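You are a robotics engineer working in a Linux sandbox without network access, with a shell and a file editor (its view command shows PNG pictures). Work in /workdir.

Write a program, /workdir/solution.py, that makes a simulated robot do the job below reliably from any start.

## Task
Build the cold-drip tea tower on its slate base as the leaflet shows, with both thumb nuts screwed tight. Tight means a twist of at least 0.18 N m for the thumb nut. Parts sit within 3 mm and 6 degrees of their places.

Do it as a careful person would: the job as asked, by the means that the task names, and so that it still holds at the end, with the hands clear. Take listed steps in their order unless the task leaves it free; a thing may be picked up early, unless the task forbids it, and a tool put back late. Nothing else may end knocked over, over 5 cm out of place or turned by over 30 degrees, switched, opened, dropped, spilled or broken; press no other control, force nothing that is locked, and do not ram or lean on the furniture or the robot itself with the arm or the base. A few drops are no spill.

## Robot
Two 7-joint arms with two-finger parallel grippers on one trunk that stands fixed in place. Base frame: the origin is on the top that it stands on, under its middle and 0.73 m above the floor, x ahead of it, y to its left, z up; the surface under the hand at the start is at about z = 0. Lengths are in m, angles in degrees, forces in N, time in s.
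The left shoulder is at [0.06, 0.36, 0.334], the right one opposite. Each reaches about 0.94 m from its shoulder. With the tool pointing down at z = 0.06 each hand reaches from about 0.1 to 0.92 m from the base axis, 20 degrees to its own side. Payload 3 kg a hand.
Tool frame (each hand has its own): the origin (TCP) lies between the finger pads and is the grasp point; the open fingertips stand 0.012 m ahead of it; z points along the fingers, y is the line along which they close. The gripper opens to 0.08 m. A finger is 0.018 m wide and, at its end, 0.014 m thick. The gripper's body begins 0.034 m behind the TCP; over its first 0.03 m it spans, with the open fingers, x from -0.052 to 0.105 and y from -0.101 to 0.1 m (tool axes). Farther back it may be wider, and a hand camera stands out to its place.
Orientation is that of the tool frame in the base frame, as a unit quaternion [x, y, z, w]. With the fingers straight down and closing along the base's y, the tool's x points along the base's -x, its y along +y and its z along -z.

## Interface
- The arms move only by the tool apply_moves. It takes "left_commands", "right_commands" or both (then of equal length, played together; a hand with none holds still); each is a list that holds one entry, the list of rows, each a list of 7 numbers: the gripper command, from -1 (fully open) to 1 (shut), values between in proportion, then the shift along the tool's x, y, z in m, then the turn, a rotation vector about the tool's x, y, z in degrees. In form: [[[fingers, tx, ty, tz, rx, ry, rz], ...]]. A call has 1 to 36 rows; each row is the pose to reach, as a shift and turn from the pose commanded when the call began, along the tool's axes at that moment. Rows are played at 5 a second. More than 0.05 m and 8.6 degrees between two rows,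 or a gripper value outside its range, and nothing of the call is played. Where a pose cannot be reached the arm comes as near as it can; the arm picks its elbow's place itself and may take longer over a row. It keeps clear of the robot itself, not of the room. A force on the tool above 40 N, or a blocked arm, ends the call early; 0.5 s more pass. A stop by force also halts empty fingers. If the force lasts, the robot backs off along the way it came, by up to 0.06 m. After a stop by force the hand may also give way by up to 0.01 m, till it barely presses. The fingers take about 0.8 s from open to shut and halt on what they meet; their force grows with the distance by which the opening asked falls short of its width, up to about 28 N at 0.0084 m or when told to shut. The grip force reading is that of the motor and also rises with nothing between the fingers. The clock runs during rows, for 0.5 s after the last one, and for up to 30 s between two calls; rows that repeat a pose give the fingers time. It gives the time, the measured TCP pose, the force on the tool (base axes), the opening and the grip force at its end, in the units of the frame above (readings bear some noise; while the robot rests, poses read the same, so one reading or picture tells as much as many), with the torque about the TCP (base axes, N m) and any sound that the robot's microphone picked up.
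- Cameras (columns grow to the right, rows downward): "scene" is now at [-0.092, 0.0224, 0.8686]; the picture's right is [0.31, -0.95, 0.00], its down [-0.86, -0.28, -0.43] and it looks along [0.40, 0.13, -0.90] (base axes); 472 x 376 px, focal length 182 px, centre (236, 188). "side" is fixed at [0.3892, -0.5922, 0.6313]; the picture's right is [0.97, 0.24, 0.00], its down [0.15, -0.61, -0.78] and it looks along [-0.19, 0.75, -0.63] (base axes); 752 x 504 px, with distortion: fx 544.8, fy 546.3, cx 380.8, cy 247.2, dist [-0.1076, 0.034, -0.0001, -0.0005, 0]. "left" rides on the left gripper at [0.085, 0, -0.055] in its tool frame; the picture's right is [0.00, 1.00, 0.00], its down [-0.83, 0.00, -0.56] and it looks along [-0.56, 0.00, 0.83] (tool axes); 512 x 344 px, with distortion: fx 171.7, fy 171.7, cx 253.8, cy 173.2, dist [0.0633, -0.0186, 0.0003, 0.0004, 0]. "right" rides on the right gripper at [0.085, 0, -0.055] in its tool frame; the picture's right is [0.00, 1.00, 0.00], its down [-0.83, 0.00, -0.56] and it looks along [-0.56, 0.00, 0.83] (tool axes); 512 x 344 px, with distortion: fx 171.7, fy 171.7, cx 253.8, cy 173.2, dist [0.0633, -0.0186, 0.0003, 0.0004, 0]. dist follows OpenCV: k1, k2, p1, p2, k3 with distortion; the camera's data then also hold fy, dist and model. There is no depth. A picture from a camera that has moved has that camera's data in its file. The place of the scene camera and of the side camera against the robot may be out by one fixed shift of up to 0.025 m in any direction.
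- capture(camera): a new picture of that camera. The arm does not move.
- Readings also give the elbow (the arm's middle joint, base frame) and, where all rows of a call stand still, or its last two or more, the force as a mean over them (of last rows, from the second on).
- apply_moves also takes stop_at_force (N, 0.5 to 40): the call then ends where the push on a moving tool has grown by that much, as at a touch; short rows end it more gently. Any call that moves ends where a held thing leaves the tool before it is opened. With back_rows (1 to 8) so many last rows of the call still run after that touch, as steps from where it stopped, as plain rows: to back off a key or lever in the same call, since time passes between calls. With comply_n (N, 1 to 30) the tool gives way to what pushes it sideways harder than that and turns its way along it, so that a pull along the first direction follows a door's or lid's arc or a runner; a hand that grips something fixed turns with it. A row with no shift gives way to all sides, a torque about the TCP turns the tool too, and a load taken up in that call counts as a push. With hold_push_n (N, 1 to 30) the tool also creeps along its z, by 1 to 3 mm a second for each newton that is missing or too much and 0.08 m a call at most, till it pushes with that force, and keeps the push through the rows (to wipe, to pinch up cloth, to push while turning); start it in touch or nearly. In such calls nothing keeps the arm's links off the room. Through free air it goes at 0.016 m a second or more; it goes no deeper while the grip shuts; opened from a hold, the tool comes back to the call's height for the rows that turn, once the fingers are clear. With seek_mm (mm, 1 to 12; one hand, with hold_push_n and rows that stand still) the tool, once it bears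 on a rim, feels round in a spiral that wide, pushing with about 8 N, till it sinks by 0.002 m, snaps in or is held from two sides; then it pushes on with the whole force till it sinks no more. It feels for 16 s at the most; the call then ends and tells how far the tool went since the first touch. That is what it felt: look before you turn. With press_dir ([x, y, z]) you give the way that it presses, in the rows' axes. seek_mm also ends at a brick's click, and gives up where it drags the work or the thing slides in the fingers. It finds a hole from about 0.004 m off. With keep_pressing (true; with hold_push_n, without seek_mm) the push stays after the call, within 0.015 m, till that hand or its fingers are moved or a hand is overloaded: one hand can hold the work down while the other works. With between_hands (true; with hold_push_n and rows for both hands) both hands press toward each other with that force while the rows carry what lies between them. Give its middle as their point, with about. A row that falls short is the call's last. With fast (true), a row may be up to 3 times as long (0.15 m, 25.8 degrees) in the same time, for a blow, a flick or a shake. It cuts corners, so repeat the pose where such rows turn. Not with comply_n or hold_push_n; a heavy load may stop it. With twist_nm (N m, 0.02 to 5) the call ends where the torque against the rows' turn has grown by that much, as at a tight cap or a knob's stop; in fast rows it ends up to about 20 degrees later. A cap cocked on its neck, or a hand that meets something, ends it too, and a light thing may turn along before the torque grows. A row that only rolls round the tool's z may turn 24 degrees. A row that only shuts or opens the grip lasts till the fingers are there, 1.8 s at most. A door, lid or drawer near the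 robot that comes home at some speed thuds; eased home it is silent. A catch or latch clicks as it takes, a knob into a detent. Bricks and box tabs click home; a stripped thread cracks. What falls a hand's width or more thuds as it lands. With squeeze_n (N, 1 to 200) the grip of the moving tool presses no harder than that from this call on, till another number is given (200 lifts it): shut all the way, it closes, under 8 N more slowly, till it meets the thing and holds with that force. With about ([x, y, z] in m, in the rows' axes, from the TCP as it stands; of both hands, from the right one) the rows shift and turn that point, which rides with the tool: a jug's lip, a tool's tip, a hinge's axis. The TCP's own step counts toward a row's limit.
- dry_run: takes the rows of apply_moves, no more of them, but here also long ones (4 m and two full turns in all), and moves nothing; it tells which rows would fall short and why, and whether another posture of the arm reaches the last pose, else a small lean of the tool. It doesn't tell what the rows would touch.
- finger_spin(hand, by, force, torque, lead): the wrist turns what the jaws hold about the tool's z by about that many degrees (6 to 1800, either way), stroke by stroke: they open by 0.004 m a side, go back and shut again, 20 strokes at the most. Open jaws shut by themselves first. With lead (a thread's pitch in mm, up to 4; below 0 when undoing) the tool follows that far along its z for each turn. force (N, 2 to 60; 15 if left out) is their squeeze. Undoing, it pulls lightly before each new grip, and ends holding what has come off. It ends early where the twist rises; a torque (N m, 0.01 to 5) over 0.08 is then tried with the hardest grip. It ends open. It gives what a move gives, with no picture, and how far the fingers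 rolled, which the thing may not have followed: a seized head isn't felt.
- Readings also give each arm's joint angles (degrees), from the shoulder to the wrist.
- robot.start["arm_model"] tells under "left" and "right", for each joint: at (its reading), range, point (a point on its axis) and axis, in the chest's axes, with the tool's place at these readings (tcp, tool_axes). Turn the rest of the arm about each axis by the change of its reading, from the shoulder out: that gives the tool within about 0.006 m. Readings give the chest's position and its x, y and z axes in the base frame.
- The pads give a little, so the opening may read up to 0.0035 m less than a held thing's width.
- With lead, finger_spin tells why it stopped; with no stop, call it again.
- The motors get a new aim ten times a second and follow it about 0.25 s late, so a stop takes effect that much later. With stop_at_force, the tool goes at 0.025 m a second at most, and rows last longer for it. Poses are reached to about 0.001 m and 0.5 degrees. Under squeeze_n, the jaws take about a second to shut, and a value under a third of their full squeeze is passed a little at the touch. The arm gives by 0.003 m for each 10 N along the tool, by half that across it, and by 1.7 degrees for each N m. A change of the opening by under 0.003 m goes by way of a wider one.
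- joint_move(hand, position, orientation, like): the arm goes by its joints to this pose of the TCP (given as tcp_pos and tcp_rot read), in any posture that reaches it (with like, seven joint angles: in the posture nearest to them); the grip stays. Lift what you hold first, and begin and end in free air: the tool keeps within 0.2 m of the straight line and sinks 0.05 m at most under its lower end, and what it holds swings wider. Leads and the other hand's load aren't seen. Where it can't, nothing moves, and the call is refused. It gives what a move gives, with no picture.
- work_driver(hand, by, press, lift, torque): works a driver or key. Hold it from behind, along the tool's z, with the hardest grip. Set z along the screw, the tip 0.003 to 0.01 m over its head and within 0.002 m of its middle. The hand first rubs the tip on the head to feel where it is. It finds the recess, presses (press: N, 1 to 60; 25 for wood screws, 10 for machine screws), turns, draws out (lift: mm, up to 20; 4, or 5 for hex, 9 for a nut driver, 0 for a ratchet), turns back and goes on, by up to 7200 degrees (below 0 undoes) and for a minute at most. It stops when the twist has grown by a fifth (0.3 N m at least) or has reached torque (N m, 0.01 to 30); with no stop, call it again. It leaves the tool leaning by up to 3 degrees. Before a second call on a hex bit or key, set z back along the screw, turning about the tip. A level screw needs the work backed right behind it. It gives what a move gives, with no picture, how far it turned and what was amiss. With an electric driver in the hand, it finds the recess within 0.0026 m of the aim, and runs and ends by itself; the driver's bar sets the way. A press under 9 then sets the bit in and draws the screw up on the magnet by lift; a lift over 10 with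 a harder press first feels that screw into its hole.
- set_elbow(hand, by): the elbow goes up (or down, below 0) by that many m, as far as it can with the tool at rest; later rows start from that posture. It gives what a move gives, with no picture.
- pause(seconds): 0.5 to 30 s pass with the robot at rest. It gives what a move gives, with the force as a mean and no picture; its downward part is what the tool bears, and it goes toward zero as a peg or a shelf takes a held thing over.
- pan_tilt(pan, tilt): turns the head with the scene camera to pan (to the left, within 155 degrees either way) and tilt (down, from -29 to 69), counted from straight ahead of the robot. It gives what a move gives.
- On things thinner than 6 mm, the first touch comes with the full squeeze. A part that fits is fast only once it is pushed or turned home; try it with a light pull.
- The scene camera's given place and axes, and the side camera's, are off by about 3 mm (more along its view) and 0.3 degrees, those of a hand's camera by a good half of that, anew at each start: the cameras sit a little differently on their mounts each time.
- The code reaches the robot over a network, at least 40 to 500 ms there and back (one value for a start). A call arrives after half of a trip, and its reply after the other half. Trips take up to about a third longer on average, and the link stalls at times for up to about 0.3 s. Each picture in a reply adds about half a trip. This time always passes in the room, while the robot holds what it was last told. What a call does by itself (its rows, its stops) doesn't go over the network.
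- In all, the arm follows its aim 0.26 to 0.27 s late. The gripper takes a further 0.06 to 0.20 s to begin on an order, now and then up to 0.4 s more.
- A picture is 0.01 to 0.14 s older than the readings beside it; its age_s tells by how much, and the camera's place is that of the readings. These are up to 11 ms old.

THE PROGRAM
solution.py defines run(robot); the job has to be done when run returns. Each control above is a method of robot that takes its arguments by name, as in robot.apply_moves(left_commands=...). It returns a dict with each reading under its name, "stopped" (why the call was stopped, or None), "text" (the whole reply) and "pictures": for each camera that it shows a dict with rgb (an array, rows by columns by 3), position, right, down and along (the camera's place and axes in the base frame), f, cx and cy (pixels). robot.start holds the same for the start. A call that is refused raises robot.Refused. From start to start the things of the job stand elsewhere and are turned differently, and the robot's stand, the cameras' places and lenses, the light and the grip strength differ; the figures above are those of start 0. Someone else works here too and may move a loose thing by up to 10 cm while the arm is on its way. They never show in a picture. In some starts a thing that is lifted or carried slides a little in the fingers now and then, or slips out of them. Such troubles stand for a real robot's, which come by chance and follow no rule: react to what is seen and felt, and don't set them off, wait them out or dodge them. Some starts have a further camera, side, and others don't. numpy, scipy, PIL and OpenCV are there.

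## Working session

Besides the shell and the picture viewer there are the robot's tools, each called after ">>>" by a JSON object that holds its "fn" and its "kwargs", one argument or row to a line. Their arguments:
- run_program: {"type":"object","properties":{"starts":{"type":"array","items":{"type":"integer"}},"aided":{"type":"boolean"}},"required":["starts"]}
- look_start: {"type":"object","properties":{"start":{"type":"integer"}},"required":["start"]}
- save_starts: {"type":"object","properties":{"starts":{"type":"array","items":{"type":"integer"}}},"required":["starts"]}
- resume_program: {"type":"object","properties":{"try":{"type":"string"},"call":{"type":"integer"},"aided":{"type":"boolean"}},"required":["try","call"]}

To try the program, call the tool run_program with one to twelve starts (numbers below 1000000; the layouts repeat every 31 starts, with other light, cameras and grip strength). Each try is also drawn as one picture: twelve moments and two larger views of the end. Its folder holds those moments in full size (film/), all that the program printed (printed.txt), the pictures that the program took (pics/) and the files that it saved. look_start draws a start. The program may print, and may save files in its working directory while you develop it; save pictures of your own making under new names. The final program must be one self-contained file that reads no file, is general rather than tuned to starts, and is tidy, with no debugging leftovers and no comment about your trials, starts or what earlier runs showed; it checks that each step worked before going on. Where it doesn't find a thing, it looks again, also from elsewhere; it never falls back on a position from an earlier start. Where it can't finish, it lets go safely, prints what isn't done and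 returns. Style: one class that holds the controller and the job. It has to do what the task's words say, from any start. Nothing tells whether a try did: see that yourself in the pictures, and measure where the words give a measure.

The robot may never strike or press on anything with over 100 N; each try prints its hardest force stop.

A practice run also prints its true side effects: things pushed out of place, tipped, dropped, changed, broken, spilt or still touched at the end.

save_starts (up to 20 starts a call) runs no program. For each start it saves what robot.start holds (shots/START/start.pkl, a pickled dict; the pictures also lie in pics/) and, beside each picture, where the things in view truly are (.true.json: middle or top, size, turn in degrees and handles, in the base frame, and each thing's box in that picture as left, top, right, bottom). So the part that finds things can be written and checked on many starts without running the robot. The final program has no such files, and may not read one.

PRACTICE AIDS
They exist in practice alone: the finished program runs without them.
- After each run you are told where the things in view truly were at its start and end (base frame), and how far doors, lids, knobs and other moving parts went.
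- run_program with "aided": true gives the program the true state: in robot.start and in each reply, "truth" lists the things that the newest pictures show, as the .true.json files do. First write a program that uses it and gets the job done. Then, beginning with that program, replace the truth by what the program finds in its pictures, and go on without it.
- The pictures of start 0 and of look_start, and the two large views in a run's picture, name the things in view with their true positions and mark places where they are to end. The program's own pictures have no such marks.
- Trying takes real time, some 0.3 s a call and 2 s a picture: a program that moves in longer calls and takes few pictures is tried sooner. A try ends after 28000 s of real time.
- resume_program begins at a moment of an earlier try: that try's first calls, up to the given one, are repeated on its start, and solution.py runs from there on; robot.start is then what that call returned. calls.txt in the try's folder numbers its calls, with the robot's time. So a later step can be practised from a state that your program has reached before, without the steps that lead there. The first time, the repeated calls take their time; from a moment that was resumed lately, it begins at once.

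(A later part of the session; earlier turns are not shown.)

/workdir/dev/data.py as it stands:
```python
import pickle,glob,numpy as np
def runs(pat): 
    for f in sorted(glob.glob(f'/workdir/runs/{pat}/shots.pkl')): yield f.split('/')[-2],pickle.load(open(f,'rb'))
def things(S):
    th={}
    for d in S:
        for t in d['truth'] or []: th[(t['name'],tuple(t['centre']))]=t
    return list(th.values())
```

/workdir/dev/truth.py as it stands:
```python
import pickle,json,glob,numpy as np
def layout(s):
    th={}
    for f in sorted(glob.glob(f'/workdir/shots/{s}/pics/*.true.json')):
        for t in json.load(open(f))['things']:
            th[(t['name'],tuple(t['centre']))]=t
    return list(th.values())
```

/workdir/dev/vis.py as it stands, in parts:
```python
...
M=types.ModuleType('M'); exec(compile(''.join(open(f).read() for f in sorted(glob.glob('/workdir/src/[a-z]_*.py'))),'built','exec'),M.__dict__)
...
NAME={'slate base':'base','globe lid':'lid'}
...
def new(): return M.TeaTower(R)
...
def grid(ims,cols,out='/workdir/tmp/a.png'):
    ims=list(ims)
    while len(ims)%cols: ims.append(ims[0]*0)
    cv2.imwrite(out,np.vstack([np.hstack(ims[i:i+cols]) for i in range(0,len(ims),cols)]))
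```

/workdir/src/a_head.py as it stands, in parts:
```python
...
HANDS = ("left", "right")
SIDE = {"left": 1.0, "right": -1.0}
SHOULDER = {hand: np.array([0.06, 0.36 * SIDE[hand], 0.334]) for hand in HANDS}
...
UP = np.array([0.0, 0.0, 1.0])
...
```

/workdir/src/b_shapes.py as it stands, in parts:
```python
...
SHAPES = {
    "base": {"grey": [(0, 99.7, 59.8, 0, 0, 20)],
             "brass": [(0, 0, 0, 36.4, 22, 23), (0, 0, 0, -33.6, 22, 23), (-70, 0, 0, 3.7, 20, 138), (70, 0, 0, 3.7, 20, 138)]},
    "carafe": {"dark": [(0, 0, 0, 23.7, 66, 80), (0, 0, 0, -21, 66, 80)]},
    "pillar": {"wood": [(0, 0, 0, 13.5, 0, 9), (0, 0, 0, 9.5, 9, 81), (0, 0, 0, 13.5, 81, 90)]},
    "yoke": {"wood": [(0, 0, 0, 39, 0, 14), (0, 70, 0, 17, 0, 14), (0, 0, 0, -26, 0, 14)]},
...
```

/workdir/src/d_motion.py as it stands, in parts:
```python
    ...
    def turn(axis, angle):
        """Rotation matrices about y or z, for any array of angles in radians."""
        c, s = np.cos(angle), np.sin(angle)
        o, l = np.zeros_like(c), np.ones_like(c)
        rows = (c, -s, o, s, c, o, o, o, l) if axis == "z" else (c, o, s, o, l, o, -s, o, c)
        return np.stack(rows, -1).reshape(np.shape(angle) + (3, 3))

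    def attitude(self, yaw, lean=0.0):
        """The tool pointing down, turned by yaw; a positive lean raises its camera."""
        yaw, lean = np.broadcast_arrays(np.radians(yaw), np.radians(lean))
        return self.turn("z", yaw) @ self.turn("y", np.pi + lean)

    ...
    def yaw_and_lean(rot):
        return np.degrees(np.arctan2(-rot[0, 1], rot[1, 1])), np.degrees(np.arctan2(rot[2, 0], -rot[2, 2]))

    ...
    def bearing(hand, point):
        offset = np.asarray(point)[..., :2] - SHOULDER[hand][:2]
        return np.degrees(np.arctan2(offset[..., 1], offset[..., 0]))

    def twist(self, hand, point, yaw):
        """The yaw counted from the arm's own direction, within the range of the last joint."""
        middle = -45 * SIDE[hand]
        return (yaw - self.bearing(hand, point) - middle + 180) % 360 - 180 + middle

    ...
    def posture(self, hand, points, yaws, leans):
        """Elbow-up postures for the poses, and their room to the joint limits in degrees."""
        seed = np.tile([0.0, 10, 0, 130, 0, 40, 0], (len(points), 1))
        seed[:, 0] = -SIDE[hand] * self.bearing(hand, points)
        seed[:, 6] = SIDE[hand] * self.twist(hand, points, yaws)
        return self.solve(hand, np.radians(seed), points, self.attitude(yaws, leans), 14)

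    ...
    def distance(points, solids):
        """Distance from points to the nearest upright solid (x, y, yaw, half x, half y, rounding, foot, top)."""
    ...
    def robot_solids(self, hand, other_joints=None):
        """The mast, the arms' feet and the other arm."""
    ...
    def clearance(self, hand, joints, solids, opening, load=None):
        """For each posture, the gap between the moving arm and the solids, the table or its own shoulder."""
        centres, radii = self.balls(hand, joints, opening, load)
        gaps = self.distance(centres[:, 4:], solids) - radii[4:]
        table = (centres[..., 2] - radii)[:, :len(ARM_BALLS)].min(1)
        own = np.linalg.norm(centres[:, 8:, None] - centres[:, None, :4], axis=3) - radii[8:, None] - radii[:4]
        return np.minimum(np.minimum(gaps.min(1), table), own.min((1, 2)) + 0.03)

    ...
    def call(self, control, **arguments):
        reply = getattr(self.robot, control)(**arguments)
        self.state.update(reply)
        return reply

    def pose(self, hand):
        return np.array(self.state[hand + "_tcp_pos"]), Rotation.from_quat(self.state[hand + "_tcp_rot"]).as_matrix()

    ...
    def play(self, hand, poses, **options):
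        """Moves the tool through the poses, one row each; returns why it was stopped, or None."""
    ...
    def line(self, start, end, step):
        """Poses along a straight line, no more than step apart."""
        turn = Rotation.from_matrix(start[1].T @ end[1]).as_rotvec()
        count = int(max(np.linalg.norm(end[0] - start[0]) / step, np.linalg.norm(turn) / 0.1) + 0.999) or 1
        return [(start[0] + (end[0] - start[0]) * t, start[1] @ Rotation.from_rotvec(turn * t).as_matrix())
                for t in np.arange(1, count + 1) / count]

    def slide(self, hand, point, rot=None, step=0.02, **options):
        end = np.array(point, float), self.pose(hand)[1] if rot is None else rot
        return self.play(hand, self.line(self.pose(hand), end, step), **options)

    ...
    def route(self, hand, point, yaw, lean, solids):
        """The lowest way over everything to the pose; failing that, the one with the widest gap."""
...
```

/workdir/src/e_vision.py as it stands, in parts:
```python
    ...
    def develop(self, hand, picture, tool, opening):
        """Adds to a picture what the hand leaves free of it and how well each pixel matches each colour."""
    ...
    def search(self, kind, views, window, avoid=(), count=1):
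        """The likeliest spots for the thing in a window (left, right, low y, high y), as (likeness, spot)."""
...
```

View /workdir/tmp/a.png

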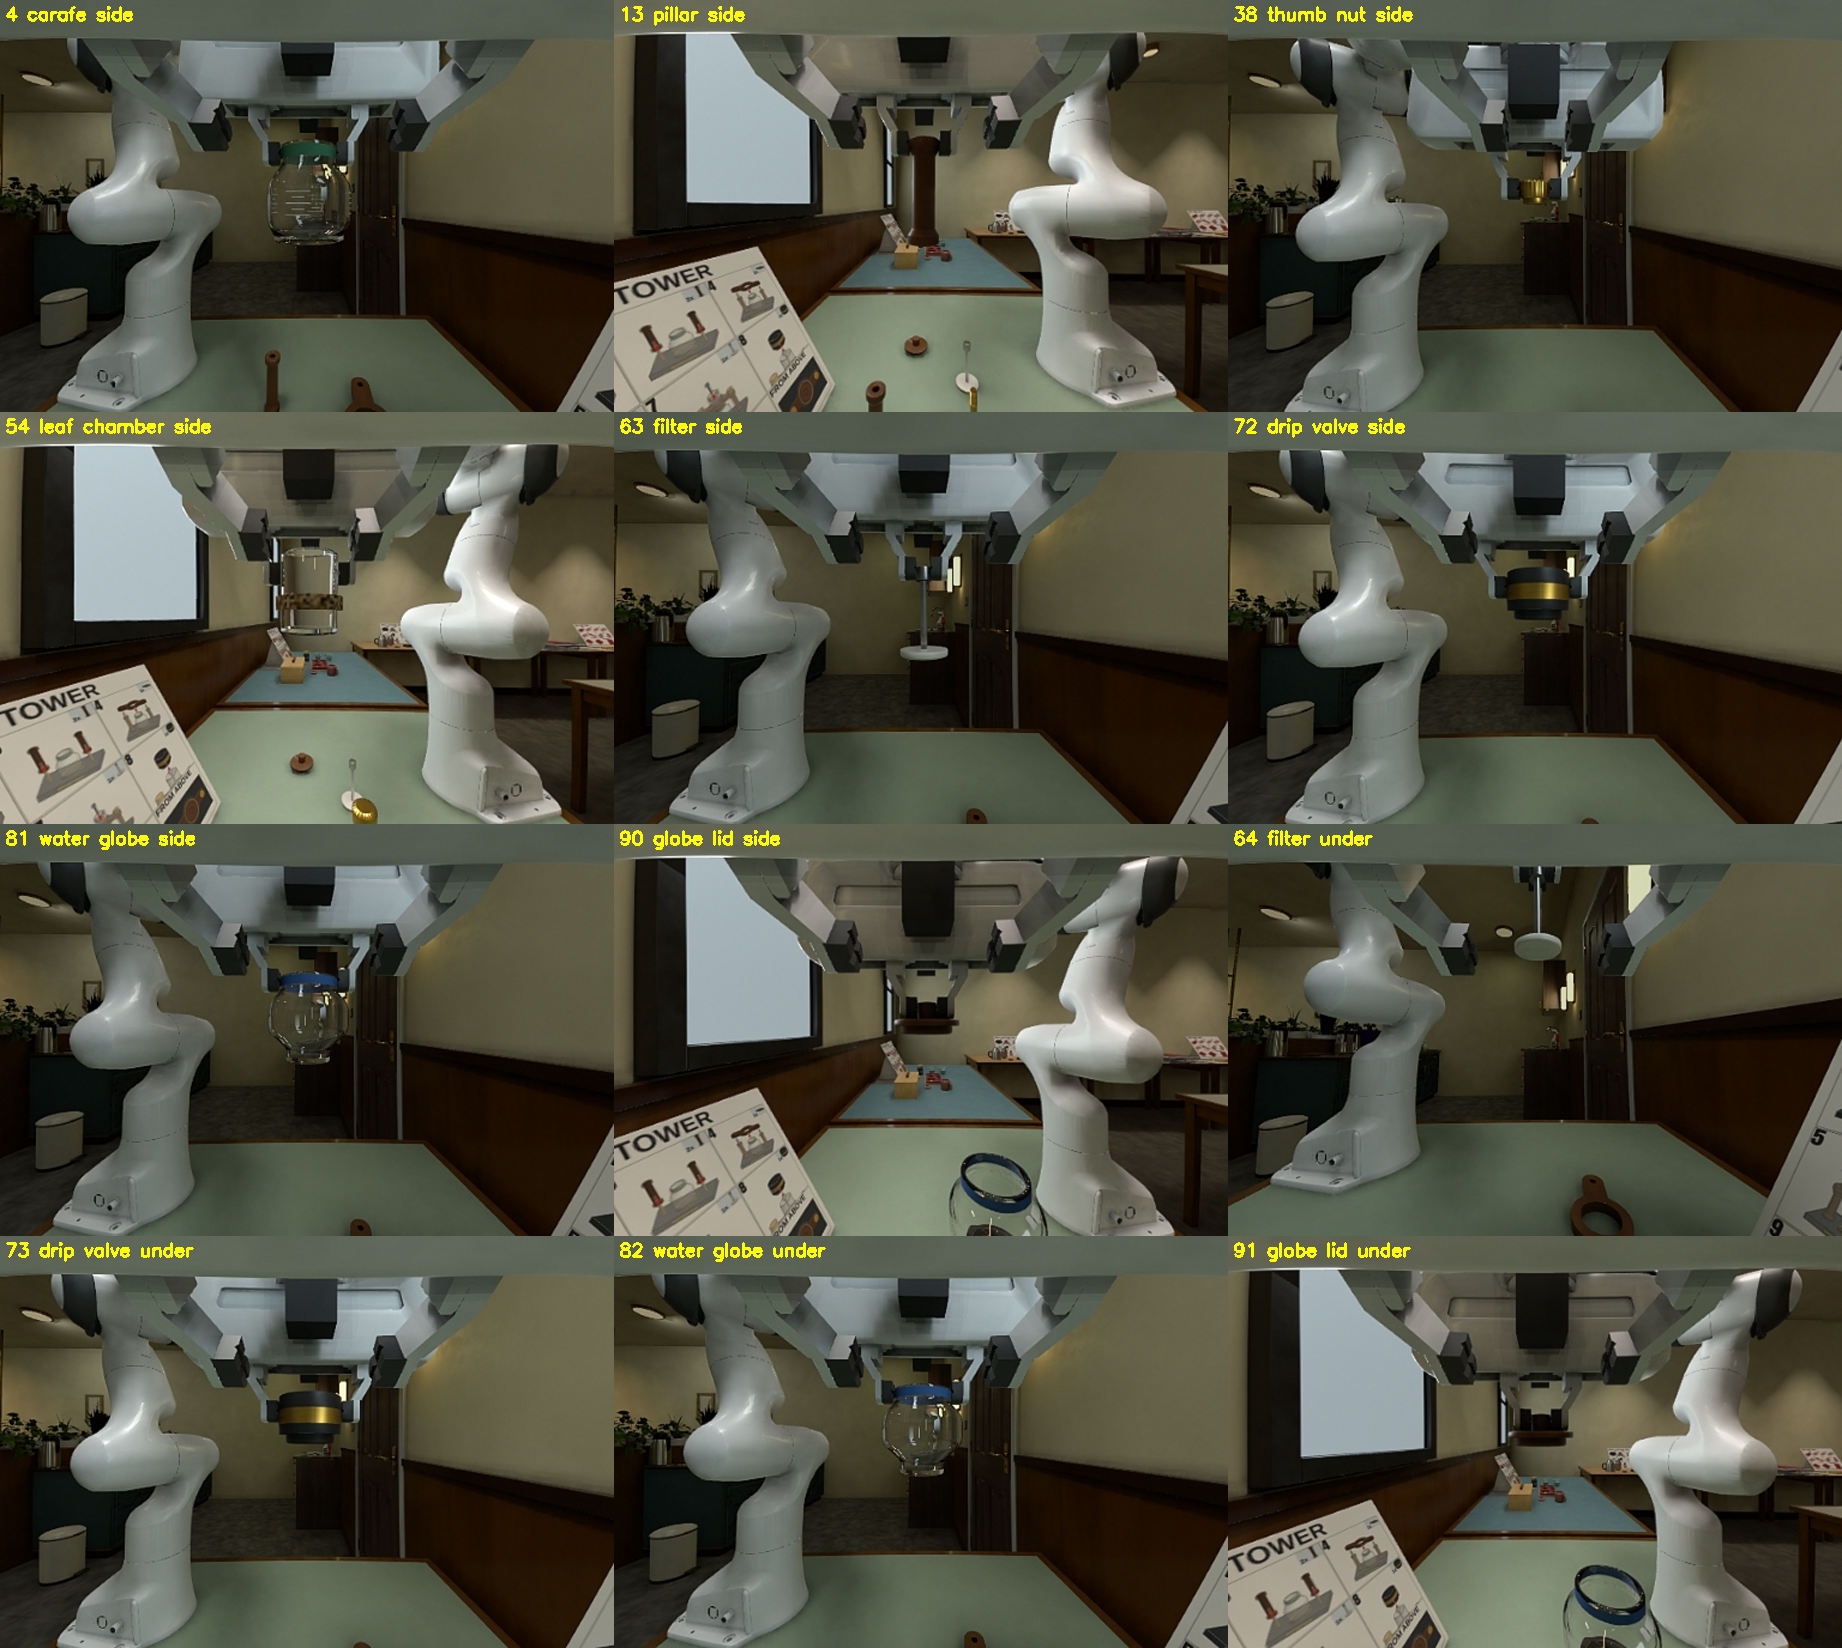

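```bash
cd /workdir && python - <<'E'
import re
s=open('src/b_shapes.py').read()
head='''
# Each part in mm: radius, height, lowest place of the fingertips on it, width between the pads.
PARTS = {
    "yoke": (39, 14, 2.5, 13.5), "drip valve": (27, 40, 20, 53.5), "pillar": (13.5, 90, 78, 26),
    "leaf chamber": (29.5, 68, 44, 49), "carafe": (36, 80, 64, 47), "water globe": (36, 74, 63, 51),
    "lid": (28, 27, 13.5, 16.5), "filter": (21, 78, 66, 12.5), "thumb nut": (13.5, 21, 3.5, 26),
}
PARTS = {kind: np.array(sizes) / 1000 for kind, sizes in PARTS.items()}
# The leaflet's steps: the part, its place along the base, and the height of its foot as it enters and at rest.
STEPS = (
    ("carafe", 0, .024, .020), ("pillar", -.07, .139, .020), ("pillar", .07, .139, .020), ("yoke", 0, .139, .110),
    ("thumb nut", -.07, .139, .124), ("thumb nut", .07, .139, .124), ("leaf chamber", 0, .124, .104),
    ("filter", 0, .172, .109), ("drip valve", 0, .172, .164), ("water globe", 0, .204, .194), ("lid", 0, .268, .261),
)
TABLE = (-0.08, 0.68, -0.47, 0.66)
# Where each camera stands to see the whole table: x, y, yaw.
SURVEY = {"left": ((.47, .42, 0), (.25, .45, 0), (.2, .1, -45), (.45, .12, -20)), "right": ((.45, -.2, 0), (.2, -.15, 45))}
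LEANS = (0, 15, -15, 25, -25, 35, -35, 45, 55)
LIFT = 0.1
'''
open('src/b_shapes.py','w').write(head+s)
E
cat > src/c_init.py <<'E'


class TeaTower:
    def __init__(self, robot):
        self.robot = robot
        self.state = dict(robot.start)
        self.limits = np.radians(robot.start["arm_model"]["left"]["range"])
        self.opening = {hand: 0.08 for hand in HANDS}
        self.load = {hand: None for hand in HANDS}
        self.mount = {hand: np.zeros(6) for hand in HANDS}
        self.leaflet = None
        self.base = None
        self.loose = []
        self.built = []
E
cat > src/f_world.py <<'E'

    # ------------------------------------------------------------------ what stands where

    def standing(self, spot, foot=0.0):
        """The place (origin, axes) of an upright thing at a spot (x, y, yaw)."""
        return np.array([spot[0], spot[1], foot]), self.turn("z", np.radians(spot[2]))

    @staticmethod
    def spot_of(place):
        return np.array([*place[0][:2], np.degrees(np.arctan2(place[1][1, 0], place[1][0, 0]))])

    def seat(self, along):
        """The spot that lies so far along the base from its middle."""
        return self.base + along * self.turn("z", np.radians(self.base[2]))[:, 0]

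    @staticmethod
    def bulk(kind, spot, foot=0.0):
        radius, height = PARTS[kind][:2]
        return [(*spot, 0, 0, radius, foot, foot + height)] + [(*spot, .07, 0, .017, foot, foot + height)] * (kind == "yoke")

    def fixtures(self):
        """The leaflet, as a stack of slabs, and the base with all that is on it."""
        if self.leaflet is None:
            return [(.64 + .28 * z, .1, 0, .15 - .28 * z, .45, 0, 0, z + .0265) for z in np.arange(.1, .26, .0265)]
        x, y, yaw = self.leaflet
        solids = [(x + .28 * z, y, yaw, .0965 - .28 * z, .22, 0, 0, z + .0265) for z in np.arange(0, .26, .0265)]
        if self.base is not None:
            solids += [(*self.base, .1, .06, 0, 0, .02)] + [(*self.seat(along), 0, 0, .004, 0, .139) for along in (-.07, .07)]
            for kind, along, _, foot in self.built:
                solids += self.bulk(kind, self.seat(along), foot)
        return solids

    def clutter(self, but=None):
        return [solid for part in self.loose if part is not but for solid in self.bulk(part["kind"], part["spot"])]

    def parking(self, hand):
        point = np.array([0.3, 0.64 * SIDE[hand], 0.36])
        return point, self.bearing(hand, point)

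    def surroundings(self, hand, but=None):
        """All that the hand could meet while the other one is parked."""
        other = HANDS[hand == "left"]
        point, yaw = self.parking(other)
        parked = self.posture(other, point[None], np.array([yaw]), np.zeros(1))[0]
        return self.robot_solids(hand, parked) + self.fixtures() + self.clutter(but)

    # ------------------------------------------------------------------ getting about

    def travel(self, hand, point, yaw, lean=0.0):
        """Goes to the pose over the top of anything that may stand on the table."""
        ceiling = 0.14 if self.base is None else 0.08
        solids = self.robot_solids(hand) + self.fixtures() + [(.3, .1, 0, .45, .6, 0, 0, ceiling)]
        for _ in range(2):
            way = self.route(hand, point, yaw, lean, solids)
            stopped = self.play(hand, way + way[-1:] * 2) if way else "no way"
            if stopped not in (None, "no way", "not there"):
                break
            if stopped or abs(self.joints(hand)[4]) > 0.4:
                self.call("set_elbow", hand=hand, by=0.2)
            if not stopped:
                return
        raise RuntimeError(f"the {hand} hand did not get through: {stopped}")

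    def use(self, hand):
        """Parks the other hand."""
        other = HANDS[hand == "left"]
        point, yaw = self.parking(other)
        if np.linalg.norm(self.pose(other)[0] - point) > 0.03:
            self.travel(other, point, yaw)

    def settle(self, hand, point, rot, step=0.015):
        """Goes straight to the pose and corrects what is left over."""
        for _ in range(4):
            stopped = self.play(hand, self.line(self.pose(hand), (point, rot), step) + [(point, rot)])
            if stopped:
                raise RuntimeError(f"the {hand} hand was held up: {stopped}")
            now = self.pose(hand)
            if np.linalg.norm(now[0] - point) < 3e-4 and Rotation.from_matrix(now[1].T @ rot).magnitude() < 0.004:
                break

    def rise(self, hand, by):
        stopped = self.slide(hand, self.pose(hand)[0] + by * UP, step=0.015)
        if stopped not in (None, "not there"):
            raise RuntimeError(f"the {hand} hand could not rise: {stopped}")

    def grip(self, hand, opening, **options):
        self.opening[hand] = opening
        self.play(hand, [self.pose(hand)], **options)

    # ------------------------------------------------------------------ looking

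    def view(self, hand):
        picture = self.call("capture", camera=hand)["pictures"][hand]
        return self.develop(hand, picture, self.pose(hand), self.state[hand + "_grip_width"])

    def view_from(self, hand, eye, yaw, lean, target):
        """A list with a picture of the target, from as near to the asked place as the arm can go; empty if it can't."""
        out, swing, leans = (grid.ravel() for grid in np.meshgrid(np.arange(-.15, .16, .05), np.arange(-60, 61, 20),
                                                                  (0, 10, 22, 34, 46)))
        eyes = eye + np.outer(out, self.turn("z", np.radians(self.bearing(hand, eye)))[:, 0])
        rots = self.attitude(yaw + swing, leans)
        points = eyes - rots @ CAMERA[0]
        rays = (target - eyes) / np.linalg.norm(target - eyes, axis=1, keepdims=True)
        aside = np.degrees(np.arccos(np.clip((rays * (rots @ CAMERA[1])).sum(1), -1, 1)))
        joints, room = self.posture(hand, points, yaw + swing, leans)
        gaps = self.clearance(hand, joints, self.surroundings(hand), 0.08)
        cost = 300 * np.abs(out) + 0.5 * np.abs(swing) + 0.3 * np.abs(leans - lean) + 2 * np.maximum(aside - 26, 0)
        cost[(room < 5) | (gaps < 0.03) | (aside > 40) | (points[:, 2] < 0.125)] = np.inf
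        best = np.argmin(cost)
        if np.isinf(cost[best]):
            return []
        self.use(hand)
        self.opening[hand] = 0.08
        self.travel(hand, points[best], yaw + swing[best], leans[best])
        return [self.view(hand)]

    def overview(self, hand, shift=0.0):
        views = []
        for x, y, yaw in SURVEY[hand]:
            views += self.view_from(hand, np.array([x - shift, y + shift, 0.42]), yaw + 500 * shift, 34, np.array([x, y, 0]))
        return views

    def take_stock(self, views):
        """Finds the leaflet, the base and all parts that are not yet built in; returns the kinds that are missing."""
        avoid = self.robot_solids("left")[:19]
        if self.leaflet is None:
            score, spot = self.search("leaflet", views, (.45, .8, -.35, .55))[0]
            if score < 0.4:
                return ["leaflet"]
            self.leaflet = spot
        if self.base is None:
            score, spot = self.search("base", views, TABLE, avoid + self.fixtures())[0]
            if score < 0.5:
                return ["base"]
            self.base = self.spot_of(self.fit(SHAPES["base"], self.standing(spot), views, FLAT * 5)[0])
        avoid += self.fixtures() + [(*self.leaflet + (.15, 0, 0), .2, .21, 0, 0, .1)]
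        self.loose, missing = [], []
        for kind in PARTS:
            count = sum(step[0] == kind for step in STEPS[len(self.built):])
            for score, spot in self.search(kind, views, TABLE, avoid + self.clutter(), count) if count else []:
                if score > 0.4:
                    self.loose.append({"kind": kind, "spot": spot})
                else:
                    missing.append(kind)
        return missing

    def survey(self):
        """Looks over the table, and again from elsewhere while something is missing."""
        views = []
        for shift in (0, 0.06, -0.06):
            for hand in HANDS:
                views += self.overview(hand, shift)
            missing = self.take_stock(views)
            if not missing:
                return
        if self.base is None:
            raise RuntimeError(f"the {missing[0]} was not found")

    def calibrate(self, hand):
        """Learns how the hand's camera sits on its mount, from pictures of the base out of three directions."""
        views, middle = [], np.array([*self.base[:2], 0.02])
        for swing, height, lean in ((-90, 0.28, 10), (0, 0.22, 0), (90, 0.28, 10)):
            yaw = self.bearing(hand, middle) + swing
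            views += self.view_from(hand, middle + self.turn("z", np.radians(yaw)) @ (-0.04, 0, height), yaw, lean, middle)
        if views:
            self.find_base(views)
            place, _ = self.fit(SHAPES["base"], self.standing(self.base), views, FLAT + STEADY, calibrate=True)
            self.base = self.spot_of(place)

    def find_base(self, views):
        """Brings the base's spot up to date, also if it has been moved."""
        shape = {"grey": SHAPES["base"]["grey"]} if len(self.built) > 2 else SHAPES["base"]
        place, met = self.fit(shape, self.standing(self.base), views, FLAT)
        if met < 0.3:
            x, y, yaw = self.base
            spot = self.search("base", views, (x - .13, x + .13, y - .13, y + .13))[0][1]
            spot[2] = yaw + (spot[2] - yaw + 90) % 180 - 90
            other, better = self.fit(shape, self.standing(spot), views, FLAT * 5, (9, 5, 2.5, 2))
            if better > met + 0.1:
                place, met = other, better
        if met < 0.15:
            raise RuntimeError("the base is not where it was")
        self.base = self.spot_of(place)

    def find(self, part, views):
        """Brings a loose part's spot up to date; returns whether the pictures show it."""
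        kind, (x, y, yaw) = part["kind"], part["spot"]
        avoid = self.robot_solids("left")[:19] + self.fixtures() + self.clutter(part)
        for reach in (0.012, 0.13):
            for score, spot in self.search(kind, views, (x - reach, x + reach, y - reach, y + reach), avoid):
                spot[2] = yaw + (spot[2] - yaw + 90) % 180 - 90
                place, met = self.fit(SHAPES[kind], self.standing(spot), views, FLAT * 2)
                if score > 0.35 and met > 0.25:
                    part["spot"] = self.spot_of(place)
                    return True
        return False
E
cat > src/g_job.py <<'E'

    # ------------------------------------------------------------------ planning

    @staticmethod
    def holds(kind, lean):
        """The ways to hold a part: where the grip is on it (in the axes of the tool's yaw), and the yaws against it."""
        angle = np.radians(abs(lean))
        height = PARTS[kind][2] + 0.012 * np.cos(angle) + 0.009 * np.sin(angle)
        if kind != "yoke":
            return [(np.array([0, 0, height]), np.arange(0.0, 360, 10))]
        return [(np.array([0, aside, height]), np.array([skew, skew + 180.0]))
                for skew in (0, 20, -20, 40, -40) for aside in (-0.0325, 0.0325)]

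    def merits(self, hand, kind, offset, yaws, lean, spot, feet, solids):
        """For each yaw, how well the hand can hold the part at a spot over a span of heights; below 0 if it can't."""
        grips = np.array([*spot[:2], 0]) + self.turn("z", np.radians(yaws)) @ offset
        points = np.vstack([grips + foot * UP for foot in np.linspace(*feet, 4)])
        joints, room = self.posture(hand, points, np.tile(yaws, 4), np.full(len(points), float(lean)))
        gap = self.clearance(hand, joints, solids, self.gape(kind)).reshape(4, -1).min(0)
        room = room.reshape(4, -1).min(0)
        comfort = np.minimum(gap, 0.04) + 0.0005 * np.minimum(room, 25) - 2e-5 * np.abs(self.twist(hand, grips, yaws))
        return np.minimum(np.minimum(gap / 0.015, (room - 2) / 8), 1 + comfort)

    def stance(self, hand, kind, hold, lean, spot, feet, solids):
        merits = self.merits(hand, kind, hold[0], spot[2] + hold[1], lean, spot, feet, solids)
        return merits.max(), hold[1][np.argmax(merits)]

    @staticmethod
    def gape(kind):
        return min(PARTS[kind][3] + 0.02, 0.08)

    def around_seat(self, hand, part, step):
        """The surroundings of a step's seat, without what is stacked right under it."""
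        seat = self.seat(step[1])
        return [solid for solid in self.surroundings(hand, part) if np.hypot(*(solid[:2] - seat[:2])) > 1e-6 or solid[3]]

    def approach(self, step):
        """The height of a part's foot from which it comes straight down onto its seat."""
        return max(step[2], 0.145) + 0.02

    def plan(self, part, step):
        """Chooses hand and hold, and whether the part goes to its seat or first to a handier spot on the table."""
        kind, seat, feet = part["kind"], self.seat(step[1]), (step[3], self.approach(step))
        options, upright = [], {hand: -9 for hand in HANDS}
        for lean in LEANS:
            for hand in HANDS:
                here, there = self.surroundings(hand, part), self.around_seat(hand, part, step)
                for rank, hold in enumerate(self.holds(kind, lean)):
                    pick, pick_yaw = self.stance(hand, kind, hold, lean, part["spot"], (0, LIFT), here)
                    put, put_yaw = self.stance(hand, kind, hold, lean, seat, feet, there) if pick > 0 or not lean else (-9, 0)
                    if not lean:
                        upright[hand] = max(upright[hand], put)
                    elif kind == "thumb nut" or abs(lean) > 35:
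                        put = -9
                    option = dict(hand=hand, lean=lean, hold=hold, pick_yaw=pick_yaw, put_yaw=put_yaw, relay=None)
                    options.append((pick, put, 0.006 * abs(lean) + 0.02 * (rank // 2), option))
            merit, option = max(((min(pick, put) + 0.1 * (pick + put) - cost, option) for pick, put, cost, option in options),
                                key=lambda item: item[0])
            if merit > 0.95:
                return option
        placer = max(HANDS, key=upright.get)
        for pick, _, cost, other in sorted(options, key=lambda item: item[2] - item[0])[:4]:
            if pick > 0.15 and 1.2 * min(pick, upright[placer]) - cost - 0.35 > merit:
                relay = self.relay_spot(part, other, placer)
                if relay:
                    return dict(other, relay=relay[0], put_yaw=relay[1])
        if merit < 0.1:
            raise RuntimeError(f"the {kind} is out of reach")
        return option

    def relay_spot(self, part, plan, placer):
        """A free spot on the table, and a yaw, at which the planned hold can set the part down for the placer."""
        kind, hand = part["kind"], plan["hand"]
        spots = np.stack(np.meshgrid(np.arange(.12, .6, .02), np.arange(-.3, .52, .02), 0.0), -1).reshape(-1, 3)
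        space = self.distance(spots + 0.01 * UP, self.surroundings(hand, part)) - (0.087 if kind == "yoke" else PARTS[kind][0])
        reach = np.linalg.norm(spots[:, :2] - SHOULDER[placer][:2], axis=1)
        scores = np.minimum(space, 0.08) - np.maximum(np.abs(reach - 0.53) - 0.15, 0)
        scores -= 0.03 * np.linalg.norm(spots[:, :2] - part["spot"][:2], axis=1) + (space < 0.015)
        best = (0.15, None)
        for _ in range(16):
            spot = spots[np.argmax(scores)]
            scores[np.linalg.norm(spots - spot, axis=1) < 0.05] = -9
            for yaw in (0, 45, 90, 135) if kind == "yoke" else (0,):
                spot = np.array([*spot[:2], yaw])
                put, put_yaw = self.stance(hand, kind, plan["hold"], plan["lean"], spot, (0, LIFT), self.surroundings(hand, part))
                pick = max(self.stance(placer, kind, hold, 0, spot, (0, LIFT), self.surroundings(placer, part))[0]
                           for hold in self.holds(kind, 0)[:2])
                if min(put, pick) > best[0]:
                    best = (min(put, pick), (spot, put_yaw))
            if best[0] > 1 or scores.max() < -0.5:
                break
        return best[1]

    def tool_at(self, plan, spot, yaw, foot):
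        """The tool's pose when the planned hold has the part at a spot."""
        yaw = spot[2] + yaw
        point = np.array([*spot[:2], foot]) + self.turn("z", np.radians(yaw)) @ plan["hold"][0]
        return point, self.attitude(yaw, plan["lean"])

    def go_over(self, plan, spot, yaw, foot):
        self.travel(plan["hand"], self.tool_at(plan, spot, yaw, foot)[0], spot[2] + yaw, plan["lean"])

    # ------------------------------------------------------------------ picking up

    def pick(self, part, plan):
        """Takes the part and lifts it; returns False if it has been moved and needs a new plan."""
        kind, hand, yaw = part["kind"], plan["hand"], plan["pick_yaw"]
        planned = part["spot"].copy()
        self.use(hand)
        self.opening[hand] = self.gape(kind)
        self.go_over(plan, planned, yaw, LIFT)
        for foot in (0.03, None):
            if not self.find(part, [self.view(hand)]):
                raise RuntimeError(f"the {kind} is not where it was")
            if np.linalg.norm((part["spot"] - planned) * (1, 1, 0.0015)) > 0.01:
                self.rise(hand, LIFT - 0.03 if foot is None else 0)
                return False
            self.settle(hand, *self.tool_at(plan, part["spot"], yaw, 0.03))
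        point, rot = self.tool_at(plan, part["spot"], yaw, 0)
        if self.slide(hand, point, rot, step=0.004, stop_at_force=3):
            raise RuntimeError(f"the fingers met something beside the {kind}")
        self.settle(hand, point, rot)
        self.grip(hand, 0, squeeze_n=200)
        if abs(self.state[hand + "_grip_width"] - PARTS[kind][3]) > 0.004:
            raise RuntimeError(f"the fingers did not close on the {kind}")
        self.note_hold(hand, part)
        self.rise(hand, LIFT)
        return True

    def note_hold(self, hand, part):
        """Notes where the part is between the fingers while it still stands on the table."""
        kind, view = part["kind"], self.view(hand)
        point, rot = view["tool"]
        spot = part["spot"].copy()
        if kind != "yoke":
            spot[:2] -= rot[:2, 1] * ((spot[:2] - point[:2]) @ rot[:2, 1])
            spot[2] = self.yaw_and_lean(rot)[0]
        place = self.standing(spot)
        if kind == "yoke":
            place = self.fit(SHAPES[kind], place, [view], FLAT)[0]
        self.held = dict(hand=hand, part=part, place=self.within(view["tool"], place))
        self.held["seen"] = self.in_fingers(view, self.held["place"])[0]
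        radius, height = PARTS[kind][:2]
        if kind == "yoke":
            balls = [((x, 0, 0.007), 0.017) for x in (-.07, -.04, .04, .07)] + [((0, y, 0.007), 0.017) for y in (-.022, .022)]
        else:
            balls = [((x * radius, y * radius, z), 0.3 * radius) for z in np.linspace(0.3 * radius, height - 0.3 * radius, 3)
                     for x, y in ((.7, 0), (-.7, 0), (0, .7), (0, -.7))]
        origin, axes = self.held["place"]
        self.load[hand] = [(*(origin + axes @ centre), size) for centre, size in balls]

    @staticmethod
    def within(frame, place):
        """A place as seen from a frame."""
        return frame[1].T @ (place[0] - frame[0]), frame[1].T @ place[1]

    @staticmethod
    def joined(frame, place):
        """A place given in a frame, as seen from outside."""
        return frame[0] + frame[1] @ place[0], frame[1] @ place[1]

    def in_fingers(self, view, place):
        """The held part's place in the tool's frame, as the picture shows it, and the share of its outline that is met."""
        kind = self.held["part"]["kind"]
        slack = np.array([.003, .0005, .003, .005, .05, 0]) + (kind == "yoke") * np.array([0, .001, 0, .03, 0, .05])
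        place, met = self.fit(SHAPES[kind], self.joined(view["tool"], place), [view], slack)
        return self.within(view["tool"], place), met

    # ------------------------------------------------------------------ putting down

    def lower(self, hand, point, rot):
        """Goes down gently till the load touches; returns whether it did."""
        stopped = self.slide(hand, point, rot, step=0.002, stop_at_force=3)
        if stopped and "left the tool" in stopped:
            raise RuntimeError("the part slipped out")
        return bool(stopped)

    def release(self, hand):
        self.grip(hand, min(self.state[hand + "_grip_width"] + 0.014, 0.08))
        self.load[hand] = self.held = None

    def aim(self, hand, spot, foot):
        """The tool's pose, at about its present yaw, that has the held part upright at a spot."""
        origin, axes = self.held["place"]
        yaw = self.spot_of((origin, self.pose(hand)[1] @ axes))[2]
        if self.held["part"]["kind"] == "yoke":
            yaw += (spot[2] - yaw + 90) % 180 - 90
        rot = self.turn("z", np.radians(yaw)) @ axes.T
        return np.array([*spot[:2], foot]) - rot @ origin, rot

    def foot(self, hand):
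        return self.joined(self.pose(hand), self.held["place"])[0][2]

    def check_hold(self, view):
        """Follows the part if it has slid in the fingers."""
        seen, met = self.in_fingers(view, self.held["seen"])
        change = self.within(self.held["seen"], seen)
        self.note("hold", met, change)

    def set_down(self, plan):
        hand, part, spot = plan["hand"], self.held["part"], plan["relay"]
        self.go_over(plan, spot, plan["put_yaw"], LIFT)
        self.check_hold(self.view(hand))
        self.settle(hand, *self.aim(hand, spot, 0.095))
        self.slide(hand, *self.aim(hand, spot, 0.012), step=0.005, stop_at_force=3)
        self.lower(hand, *self.aim(hand, spot, -0.005))
        if self.foot(hand) > 0.006:
            raise RuntimeError(f"the {part['kind']} met something on its way down")
        self.release(hand)
        part["spot"] = spot
        self.rise(hand, LIFT)

    def insert(self, plan, step):
        """Lines the held part up with its seat and lowers it home, feeling round for the way in if need be."""
        kind, along, entry, rest = step
        hand = plan["hand"]
        home = entry - 0.001 if kind == "thumb nut" else rest
        self.go_over(plan, self.seat(along), plan["put_yaw"], self.approach(step))
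        self.find_base([self.view(hand)])
        self.settle(hand, *self.aim(hand, self.seat(along), self.approach(step)))
        for nudge in NUDGES:
            self.settle(hand, *self.aim(hand, self.seat(along), entry + 0.008))
            view = self.view(hand)
            self.find_base([view])
            self.check_hold(view)
            spot = self.seat(along) + (*nudge, 0)
            self.settle(hand, *self.aim(hand, spot, entry + 0.006))
            touched = self.lower(hand, *self.aim(hand, spot, home - 0.006))
            self.note("lowered", touched, self.foot(hand) - home)
            if touched and self.foot(hand) < home + 0.0025:
                return
            self.rise(hand, entry + 0.008 - self.foot(hand))
        raise RuntimeError(f"the {kind} did not go in")

    def note(self, *what):
        pass

    # ------------------------------------------------------------------ the job

    def add(self, step):
        """Carries out one step of the leaflet."""
        kind = step[0]
        for _ in range(8):
            parts = [part for part in self.loose if part["kind"] == kind]
            part = min(parts, key=lambda part: np.linalg.norm(part["spot"][:2] - self.seat(step[1])[:2]))
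            plan = self.plan(part, step)
            self.note("plan", step, part, plan)
            if not self.pick(part, plan):
                continue
            if plan["relay"] is not None:
                self.set_down(plan)
                continue
            self.insert(plan, step)
            if kind == "thumb nut":
                self.screw(plan["hand"], step)
            self.release(plan["hand"])
            self.loose = [other for other in self.loose if other is not part]
            self.built.append(step)
            self.rise(plan["hand"], max(0.06, 0.17 - self.pose(plan["hand"])[0][2]))
            self.note("placed", self.view(plan["hand"]))
            return
        raise RuntimeError(f"the {kind} could not be put in")

    def screw(self, hand, step):
        for _ in range(6):
            if self.call("finger_spin", hand=hand, by=1800, torque=0.25, lead=2)["stopped"]:
                break
        self.opening[hand] = self.state[hand + "_grip_width"]

    def build(self):
        for hand in HANDS:
            self.rise(hand, max(0.36 - self.pose(hand)[0][2], 0))
        self.survey()
        for hand in reversed(HANDS):
            self.calibrate(hand)
        for step in STEPS:
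            self.add(step)
        for hand in HANDS:
            self.use(hand)
E
cat >> src/a_head.py <<'E'
CAMERA = np.array([[0.085, 0, -0.055], [-0.56, 0, 0.83]])
# How far a fit may move a thing that stands on the table, and a little more for what the arm's readings miss.
FLAT = np.array([.002, .002, 0, 0, 0, .02])
STEADY = np.array([0, 0, .001, .002, .002, 0])
NUDGES = [(0, 0), (0, 0)] + [r * np.array([np.cos(a), np.sin(a)]) for r, n in ((.0013, 5), (.0026, 8)) for a in np.arange(n) * 6.28 / n]
E
sed -i 's/        self.built = \[\]/        self.built = []\n        self.held = None/' src/c_init.py
cat > tmp/plan.py <<'E'
import sys; sys.path.insert(0,'dev')
from vis import *
from truth import layout
def setup(n):
    T=new(); L=layout(n)
    for t in L:
        k=NAME.get(t['name'],t['name']); sp=np.array([*t['centre'][:2],t['yaw']])
        if k=='leaflet': T.leaflet=sp+(0,0,90); T.leaflet[2]=(T.leaflet[2]+90)%180-90
        elif k=='base': T.base=sp
        else: T.loose.append(dict(kind=k,spot=sp*(1,1,k=='yoke')))
    return T
if __name__=='__main__':
  for n in map(int,sys.argv[1:]):
    T=setup(n); out=[]; t0=time.time()
    for step in M.STEPS:
        ps=[p for p in T.loose if p['kind']==step[0]]
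        if not ps: out.append(step[0]+':ABSENT'); T.built.append(step); continue
        part=min(ps,key=lambda p:np.linalg.norm(p['spot'][:2]-T.seat(step[1])[:2])); s=step[0].split()[-1][:4]+':'
        for _ in range(4):
            try: p=T.plan(part,step)
            except RuntimeError as e: s+='FAIL'+str(part['spot']); break
            m=T.stance(p['hand'],step[0],p['hold'],p['lean'],part['spot'],(0,.1),T.surroundings(p['hand'],part))[0]
            s+=f"{p['hand'][0]}{p['lean'] or ''}"+(f"({m:.1f})" if m<1 else '')
            if p['relay'] is None:
                m=T.stance(p['hand'],step[0],p['hold'],p['lean'],T.seat(step[1]),(step[3],T.approach(step)),T.around_seat(p['hand'],part,step))[0]
                s+=(f"[{m:.1f}]" if m<1 else ''); break
            s+='>'; part['spot']=p['relay']
        out.append(s); T.loose=[o for o in T.loose if o is not part]; T.built.append(step)
    print(n,' '.join(out),f'{time.time()-t0:.0f}s',flush=True)
E
export OMP_NUM_THREADS=1 OPENBLAS_NUM_THREADS=1; (python tmp/plan.py $(seq 0 15) > tmp/p1.txt 2>&1 & python tmp/plan.py $(seq 16 30) > tmp/p2.txt 2>&1; wait); cat tmp/p1.txt tmp/p2.txt
```

```text
0 cara:l-15 pill:r pill:r yoke:r nut:r(0.3)[0.6] nut:l[0.6] cham:r55>r filt:r25 valv:r glob:r lid:r 6s
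1 cara:r-15 pill:r pill:l15[0.9] yoke:l45>r nut:r(0.6)[0.6] nut:l(1.0)>r[0.6] cham:r filt:r-25 valv:l[0.9] glob:l lid:r 8s
2 cara:l55(0.8)>l pill:r pill:r25 yoke:r nut:r[0.6] nut:r-15>r[0.6] cham:r filt:l valv:r glob:l lid:l 7s
3 cara:l35>r pill:l(0.8) pill:r yoke:l15 nut:l[0.6] nut:r[0.6] cham:r filt:r valv:r glob:r lid:l 9s
4 cara:r pill:l pill:r-15 yoke:r nut:l[0.6] nut:r-15>l[0.6] cham:r15 filt:l valv:l glob:l lid:l 6s
5 cara:l-25(0.7)[0.8] pill:r35 pill:r yoke:r nut:l25>r[0.6] nut:r[0.6] cham:l15 filt:r(0.9) valv:r(0.9) glob:r lid:r 6s
6 cara:r pill:r pill:l yoke:r nut:l[0.6] nut:r-25>l[0.6] cham:r-35 filt:l valv:r15 glob:l lid:l35 6s
7 cara:l pill:r15 pill:l yoke:r nut:r[0.6] nut:l(0.5)[0.6] cham:r55(0.8)>l filt:l valv:l glob:l lid:l-25 5s
8 cara:r pill:l pill:l(0.8) yoke:r nut:l[0.6] nut:l55(0.7)>l[0.6] cham:r15 filt:r-15 valv:l glob:r lid:l 6s
9 cara:r-25[1.0] pill:r pill:l-25 yoke:l nut:r(0.2)[0.6] nut:l[0.6] cham:r-15 filt:r valv:l glob:l lid:l 5s
10 cara:l55>r pill:l pill:r25 yoke:r nut:l[0.6] nut:r[0.6] cham:r45(0.7)>r filt:l-15 valv:r glob:l lid:l 6s
11 cara:l pill:l pill:r15 yoke:l nut:l[0.6] nut:l[0.6] cham:r15 filt:l valv:l glob:l lid:r15 4s
12 cara:r(0.8) pill:l pill:l-35(1.0)[1.0] yoke:r nut:l15(0.6)>l[0.6] nut:r[0.6] cham:r filt:r valv:l glob:r lid:l 5s
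13 cara:r-15 pill:r15(1.0)[0.9] pill:r yoke:l25 nut:l45>r[0.2] nut:r(0.6)[0.6] cham:l35 filt:r valv:r glob:r lid:l15 7s
14 cara:l55>r pill:r pill:r25 yoke:r nut:r(1.0)[0.6] nut:l>r[0.6] cham:r15 filt:l15 valv:r-15 glob:r lid:r 7s
15 cara:r pill:r pill:r15 yoke:l nut:r(0.6)[0.6] nut:l45>r[0.6] cham:l55>r filt:r-35(0.8) valv:r glob:l lid:r 7s
16 cara:r-35>r pill:r pill:r15 yoke:l nut:l[0.6] nut:l[0.6] cham:r filt:l valv:l glob:r lid:l 5s
17 cara:r pill:r15(1.0) pill:r yoke:l[1.0] nut:r(0.8)[0.6] nut:r15>r[0.6] cham:l55>r filt:r valv:l15 glob:l lid:l 6s
18 cara:r pill:r25 pill:r yoke:l nut:r[0.6] nut:l25>l[0.6] cham:l55>r filt:l valv:r glob:l lid:r 6s
19 cara:r pill:r-35(0.8) pill:l15 yoke:l nut:r[0.6] nut:r15>r[0.6] cham:l35 filt:l valv:l(0.9) glob:r lid:r15 7s
20 cara:r-15 pill:r pill:l55(0.7)>r yoke:l[0.9] nut:r(0.6)[0.6] nut:l[0.6] cham:r-25(0.9) filt:l15 valv:l15 glob:r lid:r 7s
21 cara:r(1.0) pill:l15 pill:r yoke:r nut:l[0.6] nut:r25>r[0.6] cham:r filt:l valv:l-35(0.6) glob:l lid:l 6s
22 cara:l45>r pill:r15 pill:r[0.9] yoke:r nut:l55(0.7)>r[0.6] nut:r(0.4)[0.6] cham:l55(0.8)>r filt:l15(0.9)[0.9] valv:r glob:r(0.9) lid:l15 8s
23 cara:l55(0.7)>l pill:l pill:r yoke:r nut:r[0.4] nut:r-25>r[0.6] cham:l15 filt:l-15 valv:l glob:l lid:r 6s
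24 cara:r pill:r pill:r yoke:r nut:r(0.6)[0.6] nut:r55(0.7)>l[0.6] cham:r-25(0.9) filt:r valv:l[0.9] glob:r lid:l 6s
25 cara:r-15 pill:r15 pill:l yoke:r nut:r[0.6] nut:l55(0.7)>l[0.6] cham:l15 filt:r valv:l glob:l lid:l 6s
26 cara:r pill:r55(0.7)>r pill:r yoke:l nut:r45(0.7)>r[0.6] nut:l-15>l[0.6] cham:r filt:r valv:l glob:l(0.8) lid:r 7s
27 cara:l45>r pill:r pill:r-35(0.2)[1.0] yoke:l35 nut:l25>r[0.6] nut:FAIL[0.23 0.04 0.  ] cham:l35 filt:r valv:r(0.9) glob:r lid:r15 8s
28 carafe:ABSENT pill:r pill:r yoke:l[0.9] nut:r[0.6] nut:l[0.6] cham:l15 filt:r15 valv:r glob:r lid:r 4s
29 cara:r-35(1.0)>r pill:r pill:r yoke:r nut:l(1.0)[0.3] nut:r[0.6] cham:r filt:r valv:l-15 glob:l lid:r 5s
30 cara:r-25[1.0] pill:r15 pill:r yoke:r nut:r35(0.8)>r[0.6] nut:l[0.6] cham:l45>r filt:r valv:l15 glob:r lid:r 6s
```

```bash
cd /workdir && cat > tmp/t.py <<'E'
import sys; sys.path[:0]=['dev','tmp']
from plan import *
ims=[]
for n in (27,9,0,22,13,29):
    T=setup(n); T.built=list(M.STEPS[:4]); T.loose=[p for p in T.loose if p['kind'] not in('carafe','pillar','yoke')]
    g=np.stack(np.meshgrid(np.arange(.75,-.1,-.002),np.arange(.65,-.5,-.002),indexing='ij'),-1); im=np.zeros(g.shape[:2],np.uint8)
    for z in (.01,.03,.06,.11,.2):
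        im+=(T.distance(np.dstack([g,np.full(g.shape[:2],z)]),T.surroundings('left'))<0).astype(np.uint8)*50
    ims.append(cv2.putText(cv2.cvtColor(im,8),str(n),(5,20),0,.7,(0,255,255),2))
    for p in T.loose:
        if p['kind']=='thumb nut':
            print(n,p['spot'],T.base)
            for h in M.HANDS:
                print('   ',h,[round(T.stance(h,'thumb nut',T.holds('thumb nut',l)[0],l,p['spot'],(0,.1),T.surroundings(h,p))[0],1) for l in M.LEANS])
grid(ims,3)
E
python tmp/t.py | sed 's/np.float64//g'
```

```text
27 [ 0.34  0.43 -0.  ] [  0.26   0.24 172.  ]
    left [(-0.2), (0.6), (0.6), (1.0), (1.0), (1.0), (-0.3), (1.0), (0.7)]
    right [(-11.5), (-0.3), (-0.3), (0.1), (0.2), (-0.4), (-0.4), (-0.8), (-1.4)]
27 [0.23 0.04 0.  ] [  0.26   0.24 172.  ]
    left [(1.0), (1.0), (0.8), (1.0), (0.1), (1.0), (-0.3), (1.0), (0.7)]
    right [(1.0), (1.0), (1.0), (1.0), (0.6), (1.0), (-0.3), (1.0), (0.7)]
9 [ 0.24  0.16 -0.  ] [   0.25    0.01 -110.  ]
    left [(-1.2), (0.2), (0.2), (-0.2), (-0.2), (0.1), (-0.3), (0.6), (0.6)]
    right [(0.2), (0.2), (0.2), (0.7), (0.7), (1.0), (-0.3), (1.0), (0.7)]
9 [ 0.24 -0.14 -0.  ] [   0.25    0.01 -110.  ]
    left [(1.0), (1.0), (1.0), (1.0), (1.0), (0.9), (-0.3), (1.0), (0.3)]
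    right [(-1.3), (0.0), (-0.1), (0.5), (-0.1), (0.5), (-0.3), (0.5), (0.2)]
0 [0.15 0.2  0.  ] [0.31 0.15 3.  ]
    left [(-11.5), (-11.5), (-11.5), (-1.1), (-1.2), (-0.2), (-1.4), (-0.2), (-1.0)]
    right [(0.3), (0.4), (0.8), (0.2), (0.2), (-0.5), (-1.7), (-1.4), (-1.2)]
0 [ 0.18 -0.15 -0.  ] [0.31 0.15 3.  ]
    left [(1.1), (1.1), (1.0), (1.1), (1.0), (1.0), (-0.3), (1.0), (0.7)]
    right [(-11.5), (-0.2), (-0.2), (0.5), (0.5), (1.0), (-0.3), (1.0), (0.7)]
22 [0.14 0.49 0.  ] [   0.21    0.12 -139.  ]
    left [(-11.5), (-11.5), (-11.5), (-11.5), (-11.5), (-0.2), (-0.3), (0.3), (0.7)]
    right [(-11.5), (-11.5), (-11.5), (-5.8), (-5.8), (-4.7), (-4.8), (-3.3), (-3.2)]
22 [ 0.52 -0.11 -0.  ] [   0.21    0.12 -139.  ]
    left [(0.4), (1.0), (1.0), (1.0), (0.9), (1.0), (-0.3), (1.0), (0.7)]
    right [(0.4), (1.0), (1.0), (1.0), (1.0), (1.0), (-0.3), (1.0), (0.7)]
13 [ 0.23  0.46 -0.  ] [  0.29   0.2  -84.  ]
    left [(-11.5), (-11.5), (-11.5), (-0.2), (-0.2), (0.2), (-0.3), (1.0), (0.7)]
    right [(-11.5), (-5.5), (-5.1), (-3.4), (-3.4), (-2.4), (-2.4), (-1.3), (-1.1)]
13 [ 0.19 -0.05  0.  ] [  0.29   0.2  -84.  ]
    left [(1.0), (1.0), (1.0), (1.0), (1.0), (1.0), (-0.3), (0.9), (0.2)]
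    right [(0.6), (1.0), (1.0), (1.0), (1.0), (1.0), (-0.3), (0.9), (0.5)]
29 [ 0.41  0.44 -0.  ] [  0.3    0.07 -91.  ]
    left [(1.0), (1.0), (1.0), (1.1), (1.0), (1.1), (-0.3), (1.0), (0.7)]
    right [(-11.5), (-11.5), (-11.5), (-11.5), (-11.5), (0.6), (-0.3), (0.1), (-0.7)]
29 [ 0.47 -0.13  0.  ] [  0.3    0.07 -91.  ]
    left [(1.0), (1.0), (1.0), (1.0), (1.0), (1.0), (-0.3), (1.0), (0.7)]
    right [(1.0), (1.0), (1.0), (1.0), (1.0), (1.0), (-0.3), (1.0), (0.7)]
```

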